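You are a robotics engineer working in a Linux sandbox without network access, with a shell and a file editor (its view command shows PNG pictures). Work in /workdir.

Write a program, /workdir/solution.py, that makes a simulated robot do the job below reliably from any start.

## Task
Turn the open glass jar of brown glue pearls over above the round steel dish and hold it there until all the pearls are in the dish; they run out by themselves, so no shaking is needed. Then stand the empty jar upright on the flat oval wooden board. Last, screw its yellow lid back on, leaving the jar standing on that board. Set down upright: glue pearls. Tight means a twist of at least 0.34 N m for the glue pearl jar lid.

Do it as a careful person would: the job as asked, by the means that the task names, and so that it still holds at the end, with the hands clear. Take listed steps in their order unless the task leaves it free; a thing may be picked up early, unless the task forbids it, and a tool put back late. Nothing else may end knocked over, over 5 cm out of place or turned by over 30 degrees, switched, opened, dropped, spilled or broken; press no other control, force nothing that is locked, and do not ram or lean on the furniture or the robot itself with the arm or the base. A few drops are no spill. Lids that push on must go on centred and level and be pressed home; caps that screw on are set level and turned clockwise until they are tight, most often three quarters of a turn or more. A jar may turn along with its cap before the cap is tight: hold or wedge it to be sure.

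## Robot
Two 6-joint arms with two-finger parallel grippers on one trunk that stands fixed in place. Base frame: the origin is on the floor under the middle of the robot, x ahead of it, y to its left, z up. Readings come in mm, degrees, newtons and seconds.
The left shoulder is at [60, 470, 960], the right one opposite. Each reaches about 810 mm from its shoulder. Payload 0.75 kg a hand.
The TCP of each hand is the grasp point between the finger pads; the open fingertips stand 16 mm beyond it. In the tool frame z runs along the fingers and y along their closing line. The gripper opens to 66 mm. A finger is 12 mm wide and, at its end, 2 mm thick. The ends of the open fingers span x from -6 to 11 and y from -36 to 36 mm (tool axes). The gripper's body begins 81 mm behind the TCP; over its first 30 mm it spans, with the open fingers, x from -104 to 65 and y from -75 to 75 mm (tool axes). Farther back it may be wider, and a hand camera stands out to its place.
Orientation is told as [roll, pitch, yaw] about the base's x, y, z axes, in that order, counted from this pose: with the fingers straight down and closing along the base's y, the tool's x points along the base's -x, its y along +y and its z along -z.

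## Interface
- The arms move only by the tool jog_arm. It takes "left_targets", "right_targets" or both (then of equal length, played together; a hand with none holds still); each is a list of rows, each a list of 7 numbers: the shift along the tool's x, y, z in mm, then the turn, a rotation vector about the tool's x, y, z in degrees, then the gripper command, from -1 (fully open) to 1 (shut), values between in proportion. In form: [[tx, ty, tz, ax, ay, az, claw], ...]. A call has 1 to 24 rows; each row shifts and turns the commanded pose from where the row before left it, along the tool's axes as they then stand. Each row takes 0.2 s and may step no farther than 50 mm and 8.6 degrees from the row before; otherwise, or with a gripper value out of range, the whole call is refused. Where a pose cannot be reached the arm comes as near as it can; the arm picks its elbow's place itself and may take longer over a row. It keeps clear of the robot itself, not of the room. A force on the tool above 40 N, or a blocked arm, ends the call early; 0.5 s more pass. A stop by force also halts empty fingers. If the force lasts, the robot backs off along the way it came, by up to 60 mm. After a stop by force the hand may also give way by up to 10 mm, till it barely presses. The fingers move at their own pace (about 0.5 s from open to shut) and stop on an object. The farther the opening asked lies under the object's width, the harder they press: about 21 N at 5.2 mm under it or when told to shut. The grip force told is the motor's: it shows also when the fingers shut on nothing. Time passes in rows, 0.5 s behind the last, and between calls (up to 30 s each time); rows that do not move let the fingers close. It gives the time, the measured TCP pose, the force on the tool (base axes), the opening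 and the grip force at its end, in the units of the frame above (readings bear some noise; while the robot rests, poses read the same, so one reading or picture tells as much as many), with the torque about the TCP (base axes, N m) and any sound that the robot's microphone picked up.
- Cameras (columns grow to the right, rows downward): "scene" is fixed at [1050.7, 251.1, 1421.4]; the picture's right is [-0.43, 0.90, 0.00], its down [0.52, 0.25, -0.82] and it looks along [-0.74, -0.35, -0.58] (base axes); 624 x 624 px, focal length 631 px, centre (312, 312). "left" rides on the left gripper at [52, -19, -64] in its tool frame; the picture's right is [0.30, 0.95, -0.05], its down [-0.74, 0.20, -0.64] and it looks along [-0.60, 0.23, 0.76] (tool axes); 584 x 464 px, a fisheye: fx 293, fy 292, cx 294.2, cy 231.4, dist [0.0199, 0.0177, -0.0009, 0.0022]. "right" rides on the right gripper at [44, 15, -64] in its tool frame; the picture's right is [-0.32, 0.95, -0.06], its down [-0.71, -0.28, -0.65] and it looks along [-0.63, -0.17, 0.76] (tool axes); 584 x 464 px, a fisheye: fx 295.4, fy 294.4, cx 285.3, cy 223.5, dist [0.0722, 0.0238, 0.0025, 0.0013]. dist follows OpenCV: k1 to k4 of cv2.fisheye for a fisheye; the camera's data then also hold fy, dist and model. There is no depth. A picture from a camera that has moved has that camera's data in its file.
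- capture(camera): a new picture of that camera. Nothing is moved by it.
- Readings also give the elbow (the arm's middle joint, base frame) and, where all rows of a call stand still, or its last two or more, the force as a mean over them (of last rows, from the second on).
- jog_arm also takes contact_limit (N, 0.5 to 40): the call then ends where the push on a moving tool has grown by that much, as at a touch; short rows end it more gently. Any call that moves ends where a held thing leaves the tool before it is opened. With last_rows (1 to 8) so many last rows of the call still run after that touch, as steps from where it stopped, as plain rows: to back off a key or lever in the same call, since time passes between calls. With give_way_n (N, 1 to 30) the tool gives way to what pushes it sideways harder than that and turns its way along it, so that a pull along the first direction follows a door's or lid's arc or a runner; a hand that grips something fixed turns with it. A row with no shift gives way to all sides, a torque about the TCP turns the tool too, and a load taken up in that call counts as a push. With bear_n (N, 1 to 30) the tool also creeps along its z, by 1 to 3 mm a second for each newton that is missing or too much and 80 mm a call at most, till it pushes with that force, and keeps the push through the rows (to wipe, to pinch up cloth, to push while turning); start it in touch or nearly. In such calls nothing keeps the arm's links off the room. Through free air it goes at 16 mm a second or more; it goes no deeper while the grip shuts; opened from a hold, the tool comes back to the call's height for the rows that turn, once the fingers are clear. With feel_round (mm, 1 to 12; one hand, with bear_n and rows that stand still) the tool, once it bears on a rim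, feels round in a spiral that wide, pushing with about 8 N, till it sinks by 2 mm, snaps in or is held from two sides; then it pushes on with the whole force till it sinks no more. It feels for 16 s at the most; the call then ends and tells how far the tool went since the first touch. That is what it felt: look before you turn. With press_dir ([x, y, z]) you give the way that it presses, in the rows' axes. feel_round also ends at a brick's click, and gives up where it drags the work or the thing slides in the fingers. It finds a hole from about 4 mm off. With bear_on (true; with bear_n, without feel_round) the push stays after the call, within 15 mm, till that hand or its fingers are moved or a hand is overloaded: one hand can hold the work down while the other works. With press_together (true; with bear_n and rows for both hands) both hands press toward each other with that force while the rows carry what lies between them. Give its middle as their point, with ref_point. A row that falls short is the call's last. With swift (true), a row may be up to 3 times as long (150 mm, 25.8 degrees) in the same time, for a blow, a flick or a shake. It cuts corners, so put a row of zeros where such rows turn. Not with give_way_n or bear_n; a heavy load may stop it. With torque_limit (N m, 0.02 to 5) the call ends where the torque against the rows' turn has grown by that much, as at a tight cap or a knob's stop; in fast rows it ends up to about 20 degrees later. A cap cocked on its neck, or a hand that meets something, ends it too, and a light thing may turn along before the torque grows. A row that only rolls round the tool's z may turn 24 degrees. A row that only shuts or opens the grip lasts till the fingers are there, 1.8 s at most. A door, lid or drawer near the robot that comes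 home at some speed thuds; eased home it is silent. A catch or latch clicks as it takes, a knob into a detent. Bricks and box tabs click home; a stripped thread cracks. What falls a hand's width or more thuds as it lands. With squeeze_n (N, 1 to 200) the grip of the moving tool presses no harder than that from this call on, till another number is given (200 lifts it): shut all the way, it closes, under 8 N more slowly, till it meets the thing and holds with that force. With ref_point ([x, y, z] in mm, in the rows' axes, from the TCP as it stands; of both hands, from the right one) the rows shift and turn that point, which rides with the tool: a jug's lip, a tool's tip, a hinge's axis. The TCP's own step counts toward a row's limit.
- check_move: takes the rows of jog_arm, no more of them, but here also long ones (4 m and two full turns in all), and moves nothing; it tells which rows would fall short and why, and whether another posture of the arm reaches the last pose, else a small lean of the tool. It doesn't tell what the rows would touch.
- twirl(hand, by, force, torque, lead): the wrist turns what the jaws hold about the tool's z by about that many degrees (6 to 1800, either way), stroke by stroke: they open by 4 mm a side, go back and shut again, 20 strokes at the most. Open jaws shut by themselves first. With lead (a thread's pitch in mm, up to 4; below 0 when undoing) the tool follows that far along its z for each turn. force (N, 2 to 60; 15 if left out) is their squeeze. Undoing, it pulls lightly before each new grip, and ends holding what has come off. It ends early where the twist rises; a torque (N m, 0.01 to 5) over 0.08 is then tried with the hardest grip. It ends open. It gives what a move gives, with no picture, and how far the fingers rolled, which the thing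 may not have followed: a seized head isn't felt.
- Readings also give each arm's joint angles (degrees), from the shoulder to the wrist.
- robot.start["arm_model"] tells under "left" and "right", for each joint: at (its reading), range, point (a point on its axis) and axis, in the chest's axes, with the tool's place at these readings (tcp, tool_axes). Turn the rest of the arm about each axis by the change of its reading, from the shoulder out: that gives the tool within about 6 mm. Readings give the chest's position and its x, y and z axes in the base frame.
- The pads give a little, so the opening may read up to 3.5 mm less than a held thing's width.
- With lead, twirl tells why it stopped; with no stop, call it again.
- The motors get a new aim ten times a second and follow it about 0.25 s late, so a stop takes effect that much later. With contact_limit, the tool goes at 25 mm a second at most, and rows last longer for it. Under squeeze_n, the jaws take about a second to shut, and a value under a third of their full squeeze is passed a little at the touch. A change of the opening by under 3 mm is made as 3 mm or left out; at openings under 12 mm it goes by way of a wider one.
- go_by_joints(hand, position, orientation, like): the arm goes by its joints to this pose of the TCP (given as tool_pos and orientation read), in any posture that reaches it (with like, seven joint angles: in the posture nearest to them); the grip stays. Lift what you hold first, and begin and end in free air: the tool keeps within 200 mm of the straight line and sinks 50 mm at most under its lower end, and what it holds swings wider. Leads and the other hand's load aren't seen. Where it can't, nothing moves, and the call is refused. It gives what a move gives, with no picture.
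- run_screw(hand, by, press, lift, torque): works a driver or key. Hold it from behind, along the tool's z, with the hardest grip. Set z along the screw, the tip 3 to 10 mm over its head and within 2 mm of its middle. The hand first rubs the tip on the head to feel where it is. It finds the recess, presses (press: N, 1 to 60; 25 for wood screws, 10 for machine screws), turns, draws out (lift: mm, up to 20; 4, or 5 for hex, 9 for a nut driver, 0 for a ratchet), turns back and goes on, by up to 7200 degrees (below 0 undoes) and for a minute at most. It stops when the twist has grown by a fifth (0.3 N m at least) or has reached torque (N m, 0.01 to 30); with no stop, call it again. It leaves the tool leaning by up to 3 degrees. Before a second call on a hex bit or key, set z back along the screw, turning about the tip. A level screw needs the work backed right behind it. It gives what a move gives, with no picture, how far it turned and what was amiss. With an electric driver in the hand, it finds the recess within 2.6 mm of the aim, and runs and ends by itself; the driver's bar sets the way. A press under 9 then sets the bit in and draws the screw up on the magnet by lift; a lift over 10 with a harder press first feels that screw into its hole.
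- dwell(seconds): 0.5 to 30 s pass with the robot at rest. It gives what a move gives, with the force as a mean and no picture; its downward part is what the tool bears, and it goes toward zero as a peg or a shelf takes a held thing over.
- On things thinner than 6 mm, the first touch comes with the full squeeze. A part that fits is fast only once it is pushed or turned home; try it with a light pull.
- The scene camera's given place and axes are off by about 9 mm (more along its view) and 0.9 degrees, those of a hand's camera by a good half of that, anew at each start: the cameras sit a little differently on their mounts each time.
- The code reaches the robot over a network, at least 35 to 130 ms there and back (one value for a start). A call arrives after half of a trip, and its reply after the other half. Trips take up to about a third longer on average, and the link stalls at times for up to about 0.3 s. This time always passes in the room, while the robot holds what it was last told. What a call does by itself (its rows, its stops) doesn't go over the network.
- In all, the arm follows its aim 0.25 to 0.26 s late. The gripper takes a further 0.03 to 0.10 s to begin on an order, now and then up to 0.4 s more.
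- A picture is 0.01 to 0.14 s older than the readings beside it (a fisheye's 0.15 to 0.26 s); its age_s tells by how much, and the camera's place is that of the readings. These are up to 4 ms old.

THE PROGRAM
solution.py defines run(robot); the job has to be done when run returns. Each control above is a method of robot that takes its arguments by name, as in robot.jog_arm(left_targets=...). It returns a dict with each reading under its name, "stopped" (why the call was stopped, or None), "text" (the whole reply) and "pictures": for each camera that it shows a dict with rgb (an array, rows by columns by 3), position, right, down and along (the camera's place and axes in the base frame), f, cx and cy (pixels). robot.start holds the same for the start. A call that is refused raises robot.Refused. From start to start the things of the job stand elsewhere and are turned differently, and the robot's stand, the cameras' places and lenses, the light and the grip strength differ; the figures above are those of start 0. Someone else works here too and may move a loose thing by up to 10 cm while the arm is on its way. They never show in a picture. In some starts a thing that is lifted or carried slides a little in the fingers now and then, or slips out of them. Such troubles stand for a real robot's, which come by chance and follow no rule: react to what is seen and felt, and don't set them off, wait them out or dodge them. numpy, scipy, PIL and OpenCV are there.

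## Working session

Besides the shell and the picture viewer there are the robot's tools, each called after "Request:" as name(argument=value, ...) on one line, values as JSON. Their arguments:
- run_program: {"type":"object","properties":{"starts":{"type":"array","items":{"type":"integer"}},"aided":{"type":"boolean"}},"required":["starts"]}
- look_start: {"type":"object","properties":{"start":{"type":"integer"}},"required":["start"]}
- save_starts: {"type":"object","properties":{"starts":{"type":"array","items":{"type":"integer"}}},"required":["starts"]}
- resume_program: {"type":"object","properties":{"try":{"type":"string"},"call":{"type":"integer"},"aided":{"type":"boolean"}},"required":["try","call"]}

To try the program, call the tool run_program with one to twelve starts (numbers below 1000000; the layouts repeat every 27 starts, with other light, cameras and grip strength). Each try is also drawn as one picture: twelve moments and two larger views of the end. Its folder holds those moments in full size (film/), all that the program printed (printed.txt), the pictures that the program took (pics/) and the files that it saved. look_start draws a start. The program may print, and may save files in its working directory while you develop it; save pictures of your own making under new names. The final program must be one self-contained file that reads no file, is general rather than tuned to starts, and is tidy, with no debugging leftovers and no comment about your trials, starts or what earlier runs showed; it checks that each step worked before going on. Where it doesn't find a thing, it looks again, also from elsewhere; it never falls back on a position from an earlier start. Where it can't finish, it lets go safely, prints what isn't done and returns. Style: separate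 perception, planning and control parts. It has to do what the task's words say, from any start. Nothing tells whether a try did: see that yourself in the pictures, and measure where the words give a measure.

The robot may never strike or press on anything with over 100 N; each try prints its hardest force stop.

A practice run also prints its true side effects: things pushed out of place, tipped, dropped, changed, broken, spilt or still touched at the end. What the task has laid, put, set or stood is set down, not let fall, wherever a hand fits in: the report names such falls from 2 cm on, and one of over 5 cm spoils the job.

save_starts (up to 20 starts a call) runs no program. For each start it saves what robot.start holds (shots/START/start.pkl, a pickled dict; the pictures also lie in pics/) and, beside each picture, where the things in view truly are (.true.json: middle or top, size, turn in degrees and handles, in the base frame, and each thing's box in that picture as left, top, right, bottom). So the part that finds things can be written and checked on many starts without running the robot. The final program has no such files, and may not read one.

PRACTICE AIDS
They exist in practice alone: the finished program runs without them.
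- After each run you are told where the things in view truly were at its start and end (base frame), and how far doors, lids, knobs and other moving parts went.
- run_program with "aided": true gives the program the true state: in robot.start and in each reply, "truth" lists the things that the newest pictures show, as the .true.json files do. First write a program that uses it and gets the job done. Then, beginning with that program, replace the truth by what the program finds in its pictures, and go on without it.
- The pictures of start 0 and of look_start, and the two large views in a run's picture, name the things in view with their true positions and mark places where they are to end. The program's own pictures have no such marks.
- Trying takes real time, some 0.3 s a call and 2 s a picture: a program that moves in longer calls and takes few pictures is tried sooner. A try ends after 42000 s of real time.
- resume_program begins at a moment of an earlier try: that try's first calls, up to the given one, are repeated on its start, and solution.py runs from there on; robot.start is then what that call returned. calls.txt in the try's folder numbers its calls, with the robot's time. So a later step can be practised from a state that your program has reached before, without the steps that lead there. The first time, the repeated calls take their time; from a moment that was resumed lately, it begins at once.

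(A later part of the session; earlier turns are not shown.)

View /workdir/tmp/m.jpg

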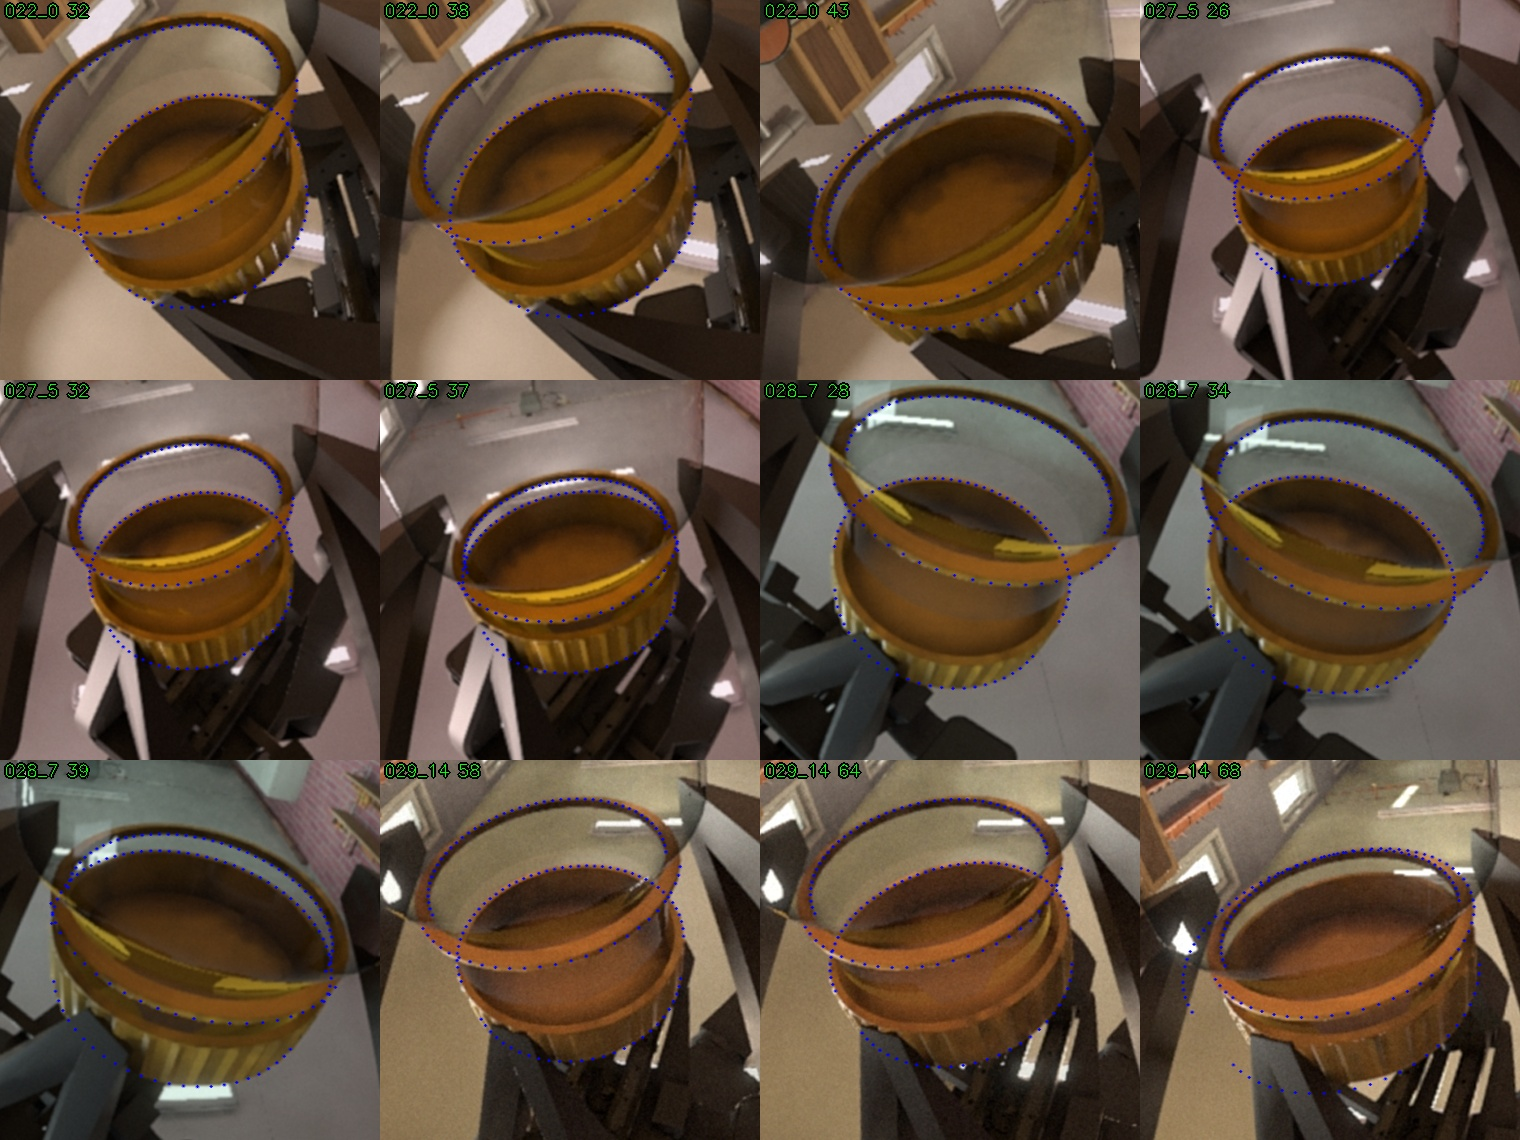

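```bash
cd /workdir/dev; ls; wc -l src/*.py; cat mk.sh; cat src/a_geometry.py src/b_robot.py
```

```text
fing.py
geo.py
jl.py
lg.py
lib.py
mk.sh
montage.py
pics.py
plot.py
rec.py
sfm.py
src
src_old
src_v1
t1.py
t10.py
t11.py
t12.py
t13.py
t14.py
t15.py
t16.py
t17.py
t18.py
t19.py
t2.py
t20.py
t21.py
t22.py
t23.py
t24.py
t25.py
t26.py
t27.py
t3.py
t4.py
t5.py
t6.py
t7.py
t8.py
t9.py
tw.py
tw.sh
vw.py
x
  122 src/a_geometry.py
   85 src/b_robot.py
  328 src/c_pictures.py
  221 src/d_survey.py
  211 src/e_planning.py
  134 src/f_control.py
  365 src/g_task.py
 1466 total
cd /workdir/dev; if [ "$1" = final ]; then cat src/*.py > ../solution.py; else cat src/*.py $1 rec.py > ../solution.py; fi; python3 -m py_compile ../solution.py; rm -rf ../__pycache__
"""Empty a jar of glue pearls into a dish, stand it on a board and screw its lid on.

Lengths are in mm and angles in degrees. A pose is a 4 x 4 matrix. A thing's frame has its
origin in the middle of its foot, with z up.
"""
import itertools
from copy import deepcopy
from dataclasses import dataclass, replace

import cv2
import numpy as np
from numpy.linalg import inv, norm
from scipy.ndimage import map_coordinates, maximum_filter, uniform_filter1d
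from scipy.spatial.transform import Rotation

# ======================================================================================
# Geometry
# ======================================================================================

UP = np.array([0.0, 0.0, 1.0])
FINGERS_DOWN = np.diag([-1.0, 1.0, -1.0])


def turn(vector):
    """The rotation matrix of a rotation vector."""
    return cv2.Rodrigues(np.radians(np.asarray(vector, float)))[0]


def turn_vector(matrix):
    return Rotation.from_matrix(matrix[:3, :3]).as_rotvec(degrees=True)


def turn_onto(a, b):
    """The smallest rotation that takes direction a to direction b."""
    axis = np.cross(a, b)
    return turn(axis / max(norm(axis), 1e-12) * angle(a, b))


def angle(a, b):
    return np.degrees(np.arctan2(norm(np.cross(a, b)), np.dot(a, b)))


def bearing(vector):
    return np.degrees(np.arctan2(vector[..., 1], vector[..., 0]))


def tilt(place):
    return np.degrees(np.arccos(np.clip(place[..., 2, 2], -1, 1)))


def unit(vectors):
    return vectors / np.maximum(norm(vectors, axis=-1, keepdims=True), 1e-12)


def pose(position=(0, 0, 0), rotation=np.eye(3)):
    count = np.broadcast_shapes(np.shape(position)[:-1], np.shape(rotation)[:-2])
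    result = np.tile(np.eye(4), (*count, 1, 1))
    result[..., :3, :3], result[..., :3, 3] = rotation, position
    return result


def spin(axis, degrees):
    """The poses that are turned by these angles about the axis "x", "y" or "z"."""
    i, j = {"x": (1, 2), "y": (2, 0), "z": (0, 1)}[axis]
    cos, sin = np.cos(np.radians(degrees)), np.sin(np.radians(degrees))
    result = np.tile(np.eye(4), (*np.shape(degrees), 1, 1))
    result[..., i, i], result[..., i, j], result[..., j, i], result[..., j, j] = cos, -sin, sin, cos
    return result


def pose_from_axes(position, axes):
    u, _, v = np.linalg.svd(np.array(axes, float).T)
    return pose(position, u @ v)


def nudge(step):
    """The pose of a shift and a rotation vector."""
    return pose(step[:3], turn(step[3:]))


def step_between(a, b):
    """The shift and rotation vector, in the axes of a, that lead from pose a to pose b."""
    change = inv(a) @ b
    return np.r_[change[:3, 3], turn_vector(change)]


def raised(place, height):
    return pose(np.multiply.outer(height, UP)) @ place


def distance(a, b):
    return norm((a - b)[..., :3, 3], axis=-1)


def line(a, b, stride=20.0, twist=6.0):
    """Evenly spaced poses that lead from pose a to pose b."""
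    step = step_between(a, b)
    count = int(np.ceil(max(norm(step[:3]) / stride, norm(step[3:]) / twist, 1)))
    return np.array([a @ nudge(step * k / count) for k in range(1, count + 1)])


def apply(place, points):
    shift = place[..., :3, 3] if np.ndim(points) == 1 else place[..., None, :3, 3]
    return np.asarray(points, float) @ np.swapaxes(place[..., :3, :3], -1, -2) + shift


def compass(count):
    """So many level unit vectors, evenly spread."""
    angles = np.arange(count) * 2 * np.pi / count
    return np.c_[np.cos(angles), np.sin(angles), np.zeros(count)]


def facing(yaw, pitch, roll=0.0):
    """A tool that heads along yaw and dips by pitch; without roll its camera is underneath."""
    return spin("z", yaw) @ spin("y", 90 + np.asarray(pitch)) @ spin("z", roll)


def combinations(*choices):
    """For each list of choices, its value in each combination of them all."""
    return [grid.ravel() for grid in np.meshgrid(*choices, indexing="ij")]


# ======================================================================================
# The robot's build
# ======================================================================================

HANDS = ("left", "right")
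CAMERAS = ("scene", *HANDS)
PLATFORM_FRONT, PLATFORM_TOP = 180.0, 833.0

# Balls (x, y, z, radius) that cover the open hand, in the tool's frame.
FINGER_BALLS = np.array([(x, side * y, z, radius) for side in (-1, 1) for x, y, z, radius in
                         ((3, 35, 9, 7), (2, 39, -5, 11), (1, 44, -25, 17), (-1, 51, -50, 23))])
BODY_BALLS = np.array([(x, y, -90, 17) for x in (-11, 18) for y in (-62, -31, 0, 31, 62)] + [
    (55, -12, -82, 17), (55, 12, -82, 17), (-92, 0, -108, 26), (-55, 0, -112, 26),
    (0, 0, -125, 36), (0, 0, -160, 36), (0, 0, -200, 40)])
HAND_BALLS = np.vstack([FINGER_BALLS, BODY_BALLS])


def carried(place, balls):
    """Balls that ride with a pose, in the base frame."""
    centres = apply(place, balls[:, :3])
    return np.concatenate([centres, np.broadcast_to(balls[:, 3:], centres[..., :1].shape)], axis=-1)


def finger_corners(opening, side):
    """The corners of the part of a finger that its hand's camera sees, in the tool's frame."""
    return np.array([(x, side * (opening / 2 + y), 15.5 - back) for back in (0, 25, 50)
                     for x in (-1 - 0.36 * back, 8.7 + 0.2 * back)
                     for y in (0.1 * back, 1.8 + 0.43 * back)])


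class Chain:
    """The kinematics of an arm with its elbow up and its wrist bent forward."""
    UPPER_ARM, CRANK, FOREARM, HAND = 305.9, 11.3, 300.0, 200.0
    LOWEST = np.array([-170, -100, 36, -172, 12, -172])
    HIGHEST = np.array([170, 68, 174, 172, 124, 172])

    def __init__(self, hand):
        self.side = 1 if hand == "left" else -1
        self.shoulder = np.array([60.0, 470.0 * self.side, 960.0])

    def heading(self, place, inward=0.0):
        """The bearing from the shoulder to a place, turned toward the other arm."""
        return bearing(place[..., :3, 3] - self.shoulder) - self.side * inward

    def links(self, joints):
        """The poses of the elbow, the wrist and the tool."""
        q = np.moveaxis(joints, -1, 0)
        elbow = (pose(self.shoulder) @ spin("z", q[0]) @ spin("y", q[1] + self.CRANK)
                 @ pose(UP * self.UPPER_ARM))
        wrist = elbow @ spin("y", q[2] - self.CRANK) @ pose(UP * self.FOREARM)
        return elbow, wrist, (wrist @ spin("z", q[3]) @ spin("y", q[4]) @ spin("z", q[5])
                              @ pose(UP * self.HAND))

    def tool(self, joints):
        return self.links(joints)[2]

    def joints(self, tool):
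        """The joint angles for poses of the tool; out of reach, the elbow comes out straight."""
        wrist = apply(tool, -UP * self.HAND) - self.shoulder
        upper, fore = self.UPPER_ARM, self.FOREARM
        bend = np.arccos(np.clip((norm(wrist, axis=-1) ** 2 - upper ** 2 - fore ** 2)
                                 / (2 * upper * fore), -1, 1))
        slope = (np.arctan2(norm(wrist[..., :2], axis=-1), wrist[..., 2])
                 - np.arctan2(fore * np.sin(bend), upper + fore * np.cos(bend)))
        slope, bend = np.degrees(slope), np.degrees(bend)
        rest = spin("y", -slope - bend) @ spin("z", -bearing(wrist)) @ tool
        return np.stack([bearing(wrist), slope - self.CRANK, bend + self.CRANK,
                         bearing(rest[..., :2, 2]), tilt(rest),
                         bearing(rest[..., 2, :2] * [-1, 1])], axis=-1)

    def balls(self, joints):
        """Balls that cover the hand and the arm."""
        elbow, wrist, tool = self.links(joints)
        link = np.array([(0, 0, -back, 38) for back in range(0, 300, 50)])
        return np.concatenate([carried(tool, HAND_BALLS), carried(wrist, link),
                               carried(elbow, link)], axis=-2)

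    def strain(self, joints):
        """How near a path comes to the joints' limits: 0 if well clear, infinite if beyond."""
        room = np.minimum(joints - self.LOWEST, self.HIGHEST - joints).min(axis=-2)
        jump = np.abs(np.diff(joints, axis=-2)).max(axis=(-2, -1), initial=0)
        strain = np.sum(np.maximum([10, 8, 20, 10, 15, 10] - room, 0) ** 2, axis=-1) / 10
        return np.where((room.min(axis=-1) < 0) | (jump > 200), np.inf, strain)
```

```bash
cd /workdir/dev; cat src/c_pictures.py
```

```text
# ======================================================================================
# Perception: shapes in pictures
# ======================================================================================

# Colour channels, as weights on the logarithms of red, green and blue, so that a colour cast
# hardly changes their steps. They are scaled so that a thing's edge is a step of 1 or more.
YELLOW = (-4.0, 10.7, -6.7)
AMBER = (1.5, 2.0, -3.5)
ORANGE = (9.3, -5.3, -4.0)
STEEL = (-12.5, 0.0, 12.5)
DARK = (-1.5, -2.0, -1.5)


@dataclass(frozen=True)
class Round:
    """A round or oval thing with an upright wall between two heights.

    Its outline is made of the edges named: the "foot" and the "crease" at the bottom and the
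    top of the wall that faces the camera, and the top's edge at the "back".
    """
    name: str
    colour: tuple
    radii: tuple
    low: float
    high: float
    edges: tuple
    excess: float = 0.3  # the least by which its face exceeds the surroundings in its colour
    blur: float = 1.0    # the smoothing that suits a search for it
    bore: float = 0.0

    @property
    def top(self):
        return pose(UP * self.high)

    @property
    def oval(self):
        return self.radii[0] != self.radii[1]

    def rim(self, outward):
        """The points of the ground plan's border that have these normals."""
        return unit(outward * [*self.radii, 0]) * [*self.radii, 0]

    def covers(self, place, margin=0.0):
        """Whether a place, given in the thing's frame, is this far inside its ground plan."""
        return norm(place[:2, 3] / np.subtract(self.radii, margin)) < 1

    def walls(self, outward):
        """For each wall, its ground plan's points and whether it looks outward (1) or inward."""
        yield self.rim(outward), 1
        if self.bore:
            yield self.bore * outward, -1

    def outline(self, eye):
        """Points on the edges, the edges' directions there and the colours that end there."""
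        outward, parts = compass(72), []
        far, near, side = (self.low, self.high, 1) if eye[2] > self.low else (self.high, self.low, -1)
        for plan, sense in self.walls(outward):
            along = sense * np.cross(UP, outward)
            front = sense * np.sum(outward * (eye - plan), axis=1) > 0
            kinds = {"foot": (front, far, side, self.colour), "crease": (front, near, -side, DARK),
                     "back": (~front, near, side, self.colour)}
            for chosen, height, way, colour in map(kinds.get, self.edges):
                parts.append(np.c_[plan + UP * height, way * along, [colour] * len(plan)][chosen])
        return np.hsplit(np.vstack(parts), 3)


# The glass jar is told by the yellow ring round its neck, or by its lid once that is on.
JAR = Round("jar", YELLOW, (30.4, 30.4), 81.3, 83.2, ("foot",), excess=0.5, blur=0.6, bore=27.3)
JAR_FROM_BELOW = replace(JAR, colour=AMBER)  # lit by the wood beneath
CAPPED = Round("jar", YELLOW, (30.2, 30.2), 102.5, 103.0, ("crease", "back"))
LID = Round("lid", YELLOW, (30.2, 30.2), 0.5, 14.5, ("foot", "crease", "back"))
LID_FROM_BELOW = replace(LID, colour=AMBER, edges=("foot", "back"))
BOARD = Round("board", ORANGE, (73.7, 48.9), 1.0, 19.5, ("foot", "crease", "back"), excess=-0.7, blur=1.6)
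DISH = Round("dish", STEEL, (54.8, 54.8), 35.5, 36.0, ("foot", "back"))
THINGS = (JAR, LID, BOARD, DISH)
JAR_HEIGHT, JAR_RADIUS, BOARD_HEIGHT = 98.0, 36.0, 22.0


@dataclass(frozen=True)
class Fingers:
    """The edges of the two fingers that a hand's camera sees, in the tool's frame."""
    opening: float
    EDGES = (((-17.4, 4.25, -30.0), (-1.0, -0.24, 15.5), 14),
             ((-1.0, -0.24, 15.5), (8.7, -0.24, 15.5), 6),
             ((8.7, 1.8, 15.5), (15.9, 17.0, -20.0), 12))

    def outline(self, _eye):
        parts = []
        for side, (first, last, count) in itertools.product((-1, 1), self.EDGES):
            ends = (np.array([first, last]) + [0, self.opening / 2, 0]) * [1, side, 1]
            way = unit(ends[1] - ends[0])
            parts.append(np.c_[np.linspace(ends[0] + 2 * way, ends[1] - 2 * way, count),
                               [-side * way] * count, [DARK] * count])
        return np.hsplit(np.vstack(parts), 3)


def sample(image, pixels, order=1):
    return map_coordinates(image, [pixels[..., 1], pixels[..., 0]], order=order, mode="nearest")


class View:
    """A picture with its lens and the place where its camera is believed to be."""

    def __init__(self, picture):
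        self.picture = picture
        self.place = pose_from_axes(picture["position"], [picture[k] for k in ("right", "down", "along")])
        self.place_for = None  # gives that place for a state of the survey
        self.rgb = cv2.GaussianBlur(np.asarray(picture["rgb"], np.float32), (0, 0), 0.7)
        self.log_rgb = np.log(self.rgb + 30)
        self.glare = np.uint8(self.rgb[..., :2].min(axis=2) > 243)
        self.depth = np.zeros(self.glare.shape, np.float32)  # how far the sight is free
        self.depth[4:-4, 4:-4] = np.inf

    def channel(self, colour):
        return self.log_rgb @ np.float32(colour)

    def pixels(self, points):
        """Where points, given in the camera's frame, appear."""
        lens = self.picture
        x, y, z = np.moveaxis(points, -1, 0)
        if lens.get("model") == "fisheye":
            radius = np.hypot(x, y) + 1e-9
            theta = np.arctan2(radius, z)
            scale = theta * np.polyval([*lens["dist"][::-1], 1], np.minimum(theta, 1.4) ** 2) / radius
        else:
            scale = 1 / np.maximum(z, 1e-3)
        return np.stack([lens["f"] * x * scale + lens["cx"],
                         lens.get("fy", lens["f"]) * y * scale + lens["cy"]], axis=-1)

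    def shows(self, points):
        """Whether points, given in the camera's frame, are in view."""
        return sample(self.depth, self.pixels(points), 0) > norm(points, axis=-1)

    def hide(self, points, depth=None):
        """Disregard what lies behind a convex body, given by points in the base frame."""
        seen = apply(inv(self.place), points)
        if seen[:, 2].min() > 5:
            hull, cover = cv2.convexHull(np.int32(self.pixels(seen))), np.zeros_like(self.glare)
            cv2.fillConvexPoly(cover, hull, 1)
            cv2.polylines(cover, [hull], True, 1, 9)
            depth = norm(seen.mean(axis=0)) if depth is None else depth
            np.minimum(self.depth, depth, out=self.depth, where=cover > 0)

    def trace(self, shape, seen):
        """An outline's points, pixels, normals and colours, for a pose in the camera's frame."""
        points, directions, colours = shape.outline(inv(seen)[:3, 3])
        pixels = self.pixels(apply(seen, points))
        along = unit(self.pixels(apply(seen, points + 0.1 * directions)) - pixels)
        return points, pixels, np.c_[-along[:, 1], along[:, 0]], colours


def find_edges(view, pixels, normals, colours, reach):
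    """Along each normal, where its colour ends, and whether it does so clearly."""
    offsets = np.arange(-reach - 2, reach + 2.01, 0.25)
    probes = pixels[:, None] + normals[:, None] * offsets[:, None]
    rgb = np.stack([sample(view.rgb[..., k], probes) for k in range(3)], axis=-1)
    profile = np.einsum("nkc,nc->nk", np.log(rgb + 30), colours)
    fall, offsets = profile[:, :-8] - profile[:, 8:], offsets[4:-4]
    best = np.argmax(fall * np.exp(-0.5 * (offsets / reach) ** 2), axis=1)
    each = np.arange(len(best))
    # The logarithm shifts a blurred edge towards its dark side; the plain colours don't.
    change = rgb[:, :-8] - rgb[:, 8:]
    slope = np.einsum("nkc,nc->nk", change, change[each, best])
    slope *= np.abs(offsets - offsets[best][:, None]) <= 1.5
    weights = np.maximum(slope - 0.7 * slope.max(axis=1, keepdims=True), 0) + 1e-9
    offset = weights @ offsets / weights.sum(axis=1)
    return pixels + normals * offset[:, None], fall[each, best] > 0.4


@dataclass
class Fit:
    seen: np.ndarray         # the shape's pose in the camera's frame
    in_view: float           # the share of its outline that is neither hidden nor lost in glare
    support: float           # the share of that part which the picture bears out
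    information: np.ndarray  # the inverse covariance of the fit's six parameters


def fit_outline(view, shape, seen_at, spread, reaches=(5, 3, 2, 1.5), step=np.zeros(6)):
    """Lay a shape's outline on the picture's edges.

    seen_at turns six parameters into a pose in the camera's frame; spread tells how far from
    zero they are expected to lie.
    """
    prior = np.diag(1 / np.square(spread))

    def misses(at):
        return np.sum((view.pixels(apply(seen_at(at), points)) - edges) * normals, axis=1)

    for reach in reaches:
        points, pixels, normals, colours = view.trace(shape, seen_at(step))
        edges, clear = find_edges(view, pixels, normals, colours, reach)
        in_view = view.shows(apply(seen_at(step), points))
        for _ in range(4):
            miss = misses(step)
            slopes = np.array([(misses(step + 1e-3 * e) - miss) / 1e-3 for e in np.eye(6)])
            weighted = slopes * (clear & in_view) / (1 + (miss / (0.4 * reach)) ** 2) / 0.5 ** 2
            information = weighted @ slopes.T
            step = step - np.linalg.solve(information + prior, weighted @ miss + prior @ step)
    borne_out = clear & in_view & (np.abs(misses(step)) < 1.3)
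    glare = sample(view.glare, pixels + 3 * normals) & sample(view.glare, pixels - 3 * normals)
    share = np.mean(borne_out | in_view & (glare == 0))
    return Fit(seen_at(step), share, borne_out.mean() / max(share, 0.35), information)


def best_shift(view, shape, seen, shifts, probe):
    """Of these shifts in the camera's frame, the one that lays the outline on most edges."""
    points, _, normals, colours = view.trace(shape, seen)
    score = 0
    for colour in np.unique(colours, axis=0):
        chosen, image = np.all(colours == colour, axis=1), view.channel(colour)
        shifted = apply(seen, points[chosen]) + shifts[:, None]
        pixels, across = view.pixels(shifted), probe * normals[chosen]
        fall = sample(image, pixels - across) - sample(image, pixels + across)
        score = score + np.sum(np.tanh(fall) * view.shows(shifted), axis=1)
    return shifts[score.argmax()]


def find_mount(view, stated, opening):
    """The fit of the fingers, whose inverse is the place of a hand's camera in the tool's frame."""
    fingers = Fingers(opening)
    points, _, normals, _ = view.trace(fingers, inv(stated))
    across, along = np.arange(-12, 12.1, 1.5), np.arange(-21, 21.1, 3)
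    shifts = np.transpose(combinations(across, across, along))
    pixels = view.pixels(apply(inv(stated), points) - shifts[:, None])
    dark = view.channel(DARK) / 5
    score = sum(np.tanh(sample(dark, pixels - normals * k) - sample(dark, pixels + normals * k))
                for k in (3, 7)).mean(axis=1)
    return fit_outline(view, fingers, lambda step: inv(stated @ nudge(step)),
                       (3.2, 3.2, 6.3, 0.3, 0.3, 0.3), (8, 4, 2, 1.5),
                       np.r_[shifts[score.argmax()], 0, 0, 0])


def candidates(view, shape, centre, extent):
    """Scores and poses of the likeliest upright shapes with their foot at the centre's height."""
    cell, border = 2.0, 40
    xs, ys = (c + cell * np.arange(-(e // cell) - border, e // cell + border + 1)
              for c, e in zip(centre, extent))
    ground = np.stack([*np.meshgrid(xs, ys, indexing="ij"),
                       np.full((len(xs), len(ys)), centre[2])], axis=-1)
    image = view.channel(shape.colour)

    def slopes(height):
        seen = apply(inv(view.place), ground + UP * height)
        flat = cv2.GaussianBlur(sample(image, view.pixels(seen)), (0, 0), shape.blur)
        slope = np.stack(np.gradient(flat), axis=-1) * view.shows(seen)[..., None]
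        return slope / (norm(slope, axis=-1, keepdims=True) + 0.2 / max(shape.blur, 1))

    def window(array, point):
        i, j = np.round(point[:2] / cell).astype(int) + border
        return array[i:i + len(xs) - 2 * border, j:j + len(ys) - 2 * border]

    low_slopes, high_slopes = slopes(shape.low), slopes(shape.high)
    to_eye = np.float32(view.place[:3, 3] - window(ground, np.zeros(3)))
    yaws = [turn(UP * yaw) for yaw in (range(0, 180, 10) if shape.oval else [0])]
    scores = np.zeros((len(yaws), *to_eye.shape[:2]), np.float32)
    for outward in np.float32(compass(32)):
        on_low, on_high = (s @ -outward[:2] for s in (low_slopes, high_slopes))
        on_low, on_high = on_low * np.abs(on_low), on_high * np.abs(on_high)
        eye_out = to_eye @ outward
        for score, yaw in zip(scores, yaws):
            for plan, sense in shape.walls(outward @ yaw):
                point = yaw @ plan
                front = sense * (eye_out - point @ outward) > 0
                score += sense * np.where(front, window(on_low, point), window(on_high, point))
    best = scores.max(axis=0) / (64 if shape.bore else 32)
    return [(best[i, j], pose(ground[i + border, j + border], yaws[scores[:, i, j].argmax()]))
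            for i, j in np.argwhere((best == maximum_filter(best, 11)) & (best > 0.03))]


def refine(view, shape, place, lean=4.0):
    """Fit a shape that is within a few pixels of this place."""
    before, after = inv(view.place) @ place @ shape.top, inv(shape.top)
    return fit_outline(view, shape, lambda step: before @ nudge(step) @ after,
                       (10, 10, 10, lean, lean, 10 if shape.oval else 1e-3))


def search(view, shape, centre, extent):
    """Fits of an upright shape that stands within this extent of a centre."""
    step = 0.035 * (view.place[2, 3] - centre[2] - shape.high) * UP
    found = [c for foot in (centre - step, centre, centre + step)
             for c in candidates(view, shape, foot, extent)]
    found.sort(key=lambda candidate: -candidate[0])
    return [refine(view, shape, place) for _, place in found[:8]]


def track(view, shape, place, lean=4.0):
    """The fit of a shape that is within about 15 mm of this place."""
    seen = inv(view.place) @ place
    sight = (seen @ shape.top)[:3, 3]
    across, along = np.arange(-15, 15.1, 1.25), np.arange(-15, 15.1, 3)
    shifts = np.transpose(turn_onto(UP, sight) @ combinations(across, across, along))
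    shift = best_shift(view, shape, seen, shifts, max(1.5, view.picture["f"] / norm(sight)))
    return refine(view, shape, view.place @ pose(shift) @ seen, lean)


def filling(view, shape, seen):
    """The share of a shape's face that has more of its colour than the surroundings have."""
    image = view.channel(shape.colour)

    def colours(scales, height):
        points = apply(seen, np.multiply.outer(scales, shape.rim(compass(36))) + UP * height)
        return np.ma.array(sample(image, view.pixels(points)), mask=~view.shows(points))

    if shape.bore:
        face, around = colours((0.85, 0.9, 0.95), shape.high).max(axis=0), colours((0.3, 0.6, 1.15), shape.high)
    elif sample(view.glare, view.pixels(apply(seen, [UP * shape.high])))[0] and "crease" in shape.edges:
        return 0.9
    else:
        face, around = colours((0.3, 0.6, 0.85), shape.high), colours((1.2, 1.35), shape.high)
    if not (face.count() and around.count()):
        return 0.0
    return np.mean(face.compressed() > np.median(around.compressed()) + shape.excess)


def quality(view, shape, fit):
    return fit.support * filling(view, shape, fit.seen)


def pearls_show(view, jar):
    """Whether dark brown specks lie on the bottom of an upright jar with this pose."""
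    bottom = np.zeros_like(view.glare)
    border = view.pixels(apply(inv(view.place) @ jar, 32 * compass(36) + 6 * UP))
    cv2.fillConvexPoly(bottom, np.int32(border), 1)
    dark = view.channel(DARK)
    specks = np.uint8(dark > np.percentile(dark[bottom > 0], 30) + 1.5) & bottom
    return cv2.erode(specks, np.ones((4, 4))).any()
```

```bash
cd /workdir/dev; cat src/d_survey.py
```

```text
# ======================================================================================
# Perception: where the things and the hands truly are
# ======================================================================================

class Trouble(Exception):
    """A step did not work out."""


class Survey:
    """A Kalman filter over the things' places and the errors of the joints and the fixed camera.

    A joint's error has a lasting part and one that changes with the posture. A thing's place
    is its x, its y and its height over the bench.
    """
    LASTING = (1.0, 1.0, 1.5, 2.5, 2.0, 2.0)
    CHANGING = (0.25, 0.3, 0.4, 0.6, 0.6, 0.6)
    USUAL_BENCH = 800.0

    def __init__(self):
        spreads = {"scene": (6, 6, 10, 0.7, 0.7, 0.7), "bench": (20,)}
        for hand in HANDS:
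            spreads[hand], spreads[hand, "changing"] = self.LASTING, self.CHANGING
        for shape in THINGS:
            spreads[shape.name], spreads[shape.name, "scale"] = (0, 0, 0), (0.01,)
        ends = np.cumsum([len(spread) for spread in spreads.values()])
        self.part = dict(zip(spreads, np.split(np.arange(ends[-1]), ends[:-1])))
        self.state = np.zeros(ends[-1])
        self.covariance = np.diag(np.concatenate(list(spreads.values())) ** 2)
        self.yaws = {}
        self.postures = {}

    @property
    def bench(self):
        return self.USUAL_BENCH + self.state[self.part["bench"][0]]

    def knows(self, shape):
        return shape.name in self.yaws

    def place(self, shape, state=None):
        state = self.state if state is None else state
        foot = state[self.part[shape.name]] + UP * (self.USUAL_BENCH + state[self.part["bench"]])
        return pose(foot) @ spin("z", self.yaws[shape.name])

    def errors(self, camera, state=None):
        """The errors of a hand's joints, or those of the fixed camera's pose."""
        state = self.state if state is None else state
        changing = state[self.part[camera, "changing"]] if camera in HANDS else 0
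        return state[self.part[camera]] + changing

    def put(self, shape, place, height, spread):
        """Note that a thing stands about here, at this height over the bench."""
        part = self.part[shape.name]
        self.state[part] = *place[:2, 3], height
        self.covariance[part] = self.covariance[:, part] = 0
        self.covariance[part, part] = np.square([spread, spread, 0.5])
        self.yaws[shape.name] = bearing(place[:3, 0])

    def forget(self, shape):
        self.yaws.pop(shape.name, None)

    def loosen(self, shape, spread):
        level = self.part[shape.name][:2]
        self.covariance[level, level] += spread ** 2

    def note_posture(self, hand, joints):
        way = norm((joints - self.postures.get(hand, joints)) * [1, 1, 1, 0.5, 0.5, 0.3])
        kept, part = np.exp(-(way + 1) / 120), self.part[hand, "changing"]
        self.state[part] *= kept
        self.covariance[part] *= kept
        self.covariance[:, part] *= kept
        self.covariance[part, part] += (1 - kept ** 2) * np.square(self.CHANGING)
        self.postures[hand] = joints

    def learn(self, view, shape, fit):
        """Take in a sighting, unless no upright thing at that height could have caused it."""
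        to_top = inv(fit.seen @ shape.top)

        def misses(state):
            expected = inv(view.place_for(state)) @ self.place(shape, state) @ shape.top
            expected[:3, 3] *= 1 + state[self.part[shape.name, "scale"]]
            miss = to_top @ expected
            return np.r_[miss[:3, 3], np.degrees([-miss[1, 2], miss[0, 2]])]

        sight = np.r_[to_top[:3, 3], 0, 0]
        blur = norm(sight) / view.picture["f"]
        noise = (9 * inv(fit.information + 1e-3 * np.eye(6))[:5, :5]
                 + np.diag([0.3 + blur ** 2 / 2] * 3 + [2.0] * 2)
                 + np.outer(sight, sight) * (0.004 + 0.4 * blur / shape.radii[1]) ** 2)
        miss = misses(self.state)
        slopes = np.transpose([(misses(self.state + 1e-4 * e) - miss) / 1e-4
                               for e in np.eye(len(self.state))])
        for moved in (0.5, 100.0):
            covariance, level = self.covariance.copy(), self.part[shape.name][:2]
            covariance[level, level] += moved ** 2
            weight = inv(slopes @ covariance @ slopes.T + noise)
            if miss @ weight @ miss < 20:
                gain = covariance @ slopes.T @ weight
                self.state = self.state - gain @ miss
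                rest = np.eye(len(self.state)) - gain @ slopes
                self.covariance = rest @ covariance @ rest.T + gain @ noise @ gain.T
                self.yaws[shape.name] = bearing((view.place @ fit.seen)[:3, 0])
                return True
        return False


HULLS = {"jar": np.vstack([36 * compass(16), 36 * compass(16) + 65 * UP, 31 * compass(16) + 84 * UP]),
         "lid": np.vstack([30.5 * compass(24), 30.5 * compass(24) + 15 * UP])}


@dataclass
class Sighting:
    merit: float
    place: np.ndarray
    view: View
    fit: Fit


class Eyes:
    """Takes pictures and finds the things in them."""
    WORK_MIDDLE, WORK_EXTENT = (480.0, 0.0), (320, 500)

    def __init__(self, robot, survey, arms):
        self.robot, self.survey, self.arms = robot, survey, arms
        self.mount_fits = {hand: [] for hand in HANDS}

    def look(self, camera):
        """A new view, in which whatever the robot and its loads cover is disregarded."""
        view, own = View(self.robot.capture(camera=camera)["pictures"][camera]), self.arms.get(camera)
        stated, errors = view.place, self.survey.errors
        if own:
            self.fit_mount(own, view)
            self.survey.note_posture(camera, own.joints_read)
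            joints = own.joints_read
            view.place_for = lambda state: own.chain.tool(joints + errors(camera, state)) @ own.mount
        else:
            view.place_for = lambda state: stated @ nudge(errors(camera, state))
        view.place = view.place_for(self.survey.state)
        for arm in self.arms.values():
            for side in (-1, 1):
                view.hide(apply(arm.place, finger_corners(arm.opening, side)), 0 if arm is own else None)
            if arm is not own:
                for *centre, radius in arm.chain.balls(arm.joints):
                    disc = compass(10) @ turn_onto(centre - view.place[:3, 3], UP)
                    view.hide(centre + radius * disc)
        return view

    def fit_mount(self, arm, view):
        """Find a camera's place on its hand from the open fingers in its first two pictures."""
        fits = self.mount_fits[arm.hand]
        if len(fits) < 2:
            fits.append(find_mount(view, inv(arm.chain.tool(arm.joints_read)) @ view.place, arm.opening))
            arm.mount = inv(max(fits, key=lambda fit: fit.support).seen)

    def footing(self, shape, place):
        """How high over the bench a thing stands if it is here; None if the place is taken."""
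        survey = self.survey
        if shape.name in HULLS and survey.knows(BOARD) and BOARD.covers(inv(survey.place(BOARD)) @ place):
            height, beside = BOARD_HEIGHT, (JAR, LID)
        else:
            height, beside = 0.0, THINGS
        taken = any(other.name != shape.name and survey.knows(other)
                    and distance(place, survey.place(other)) < 70 for other in beside)
        return None if taken else height

    def discover(self, views, shape, centre=WORK_MIDDLE, extent=WORK_EXTENT):
        """Search the bench for a thing, at a free place that several views agree on."""
        survey, sightings = self.survey, []
        areas = [(np.r_[centre, survey.bench], extent)]
        if shape.name in HULLS and survey.knows(BOARD):
            areas.append((survey.place(BOARD)[:3, 3] + UP * BOARD_HEIGHT, (70, 70)))
        for view, area in itertools.product(views, areas):
            view.place = view.place_for(survey.state)
            for fit in search(view, shape, *area):
                place, merit = view.place @ fit.seen, quality(view, shape, fit)
                if merit > 0.5 and self.footing(shape, place) is not None:
                    sightings.append(Sighting(merit ** 2 * fit.in_view, place, view, fit))
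        sightings.sort(key=lambda sighting: sighting.merit)
        groups = [{s.view: s for s in sightings if distance(s.place, seed.place) < 50}.values()
                  for seed in sightings]
        for group in sorted(groups, key=lambda group: -sum(s.merit for s in group)):
            group, trial = sorted(group, key=lambda sighting: -sighting.merit), deepcopy(survey)
            trial.put(shape, group[0].place, self.footing(shape, group[0].place), 100)
            if sum(trial.learn(s.view, shape, s.fit) for s in group) >= 2:
                vars(survey).update(vars(trial))
                return True
        return False

    def confirm(self, view, shape):
        """Tell whether a view shows a standing thing about where it is believed to be."""
        view.place, place = view.place_for(self.survey.state), self.survey.place(shape)
        for arm in self.arms.values():
            if arm.load:
                view.hide(apply(arm.place @ arm.held, HULLS[arm.load.name]))
        if shape is JAR and view.place[2, 3] < place[2, 3] + JAR.low:
            shape = JAR_FROM_BELOW
        fit = track(view, shape, place)
        return fit.support > 0.7 and self.survey.learn(view, shape, fit)

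    def see(self, shape, *cameras):
        """Look for a thing with these cameras, then with the others, then round about."""
        views = [self.look(camera) for camera in cameras]
        if any([self.confirm(view, shape) for view in views]):
            return True
        for camera in CAMERAS:
            if camera not in cameras:
                views.append(self.look(camera))
                if self.confirm(views[-1], shape):
                    return True
        return self.discover(views, shape, self.survey.place(shape)[:2, 3], (130, 130))

    def see_load(self, arm):
        """Look how a thing lies in a hand; give the view if it was found."""
        view = self.look(arm.hand)
        fit = track(view, arm.load, arm.place @ arm.held, lean=8)
        fit = refine(view, arm.load, view.place @ fit.seen, lean=8)
        if fit.support < 0.6:
            return None
        arm.held = inv(arm.place) @ view.place @ fit.seen
        return view
```

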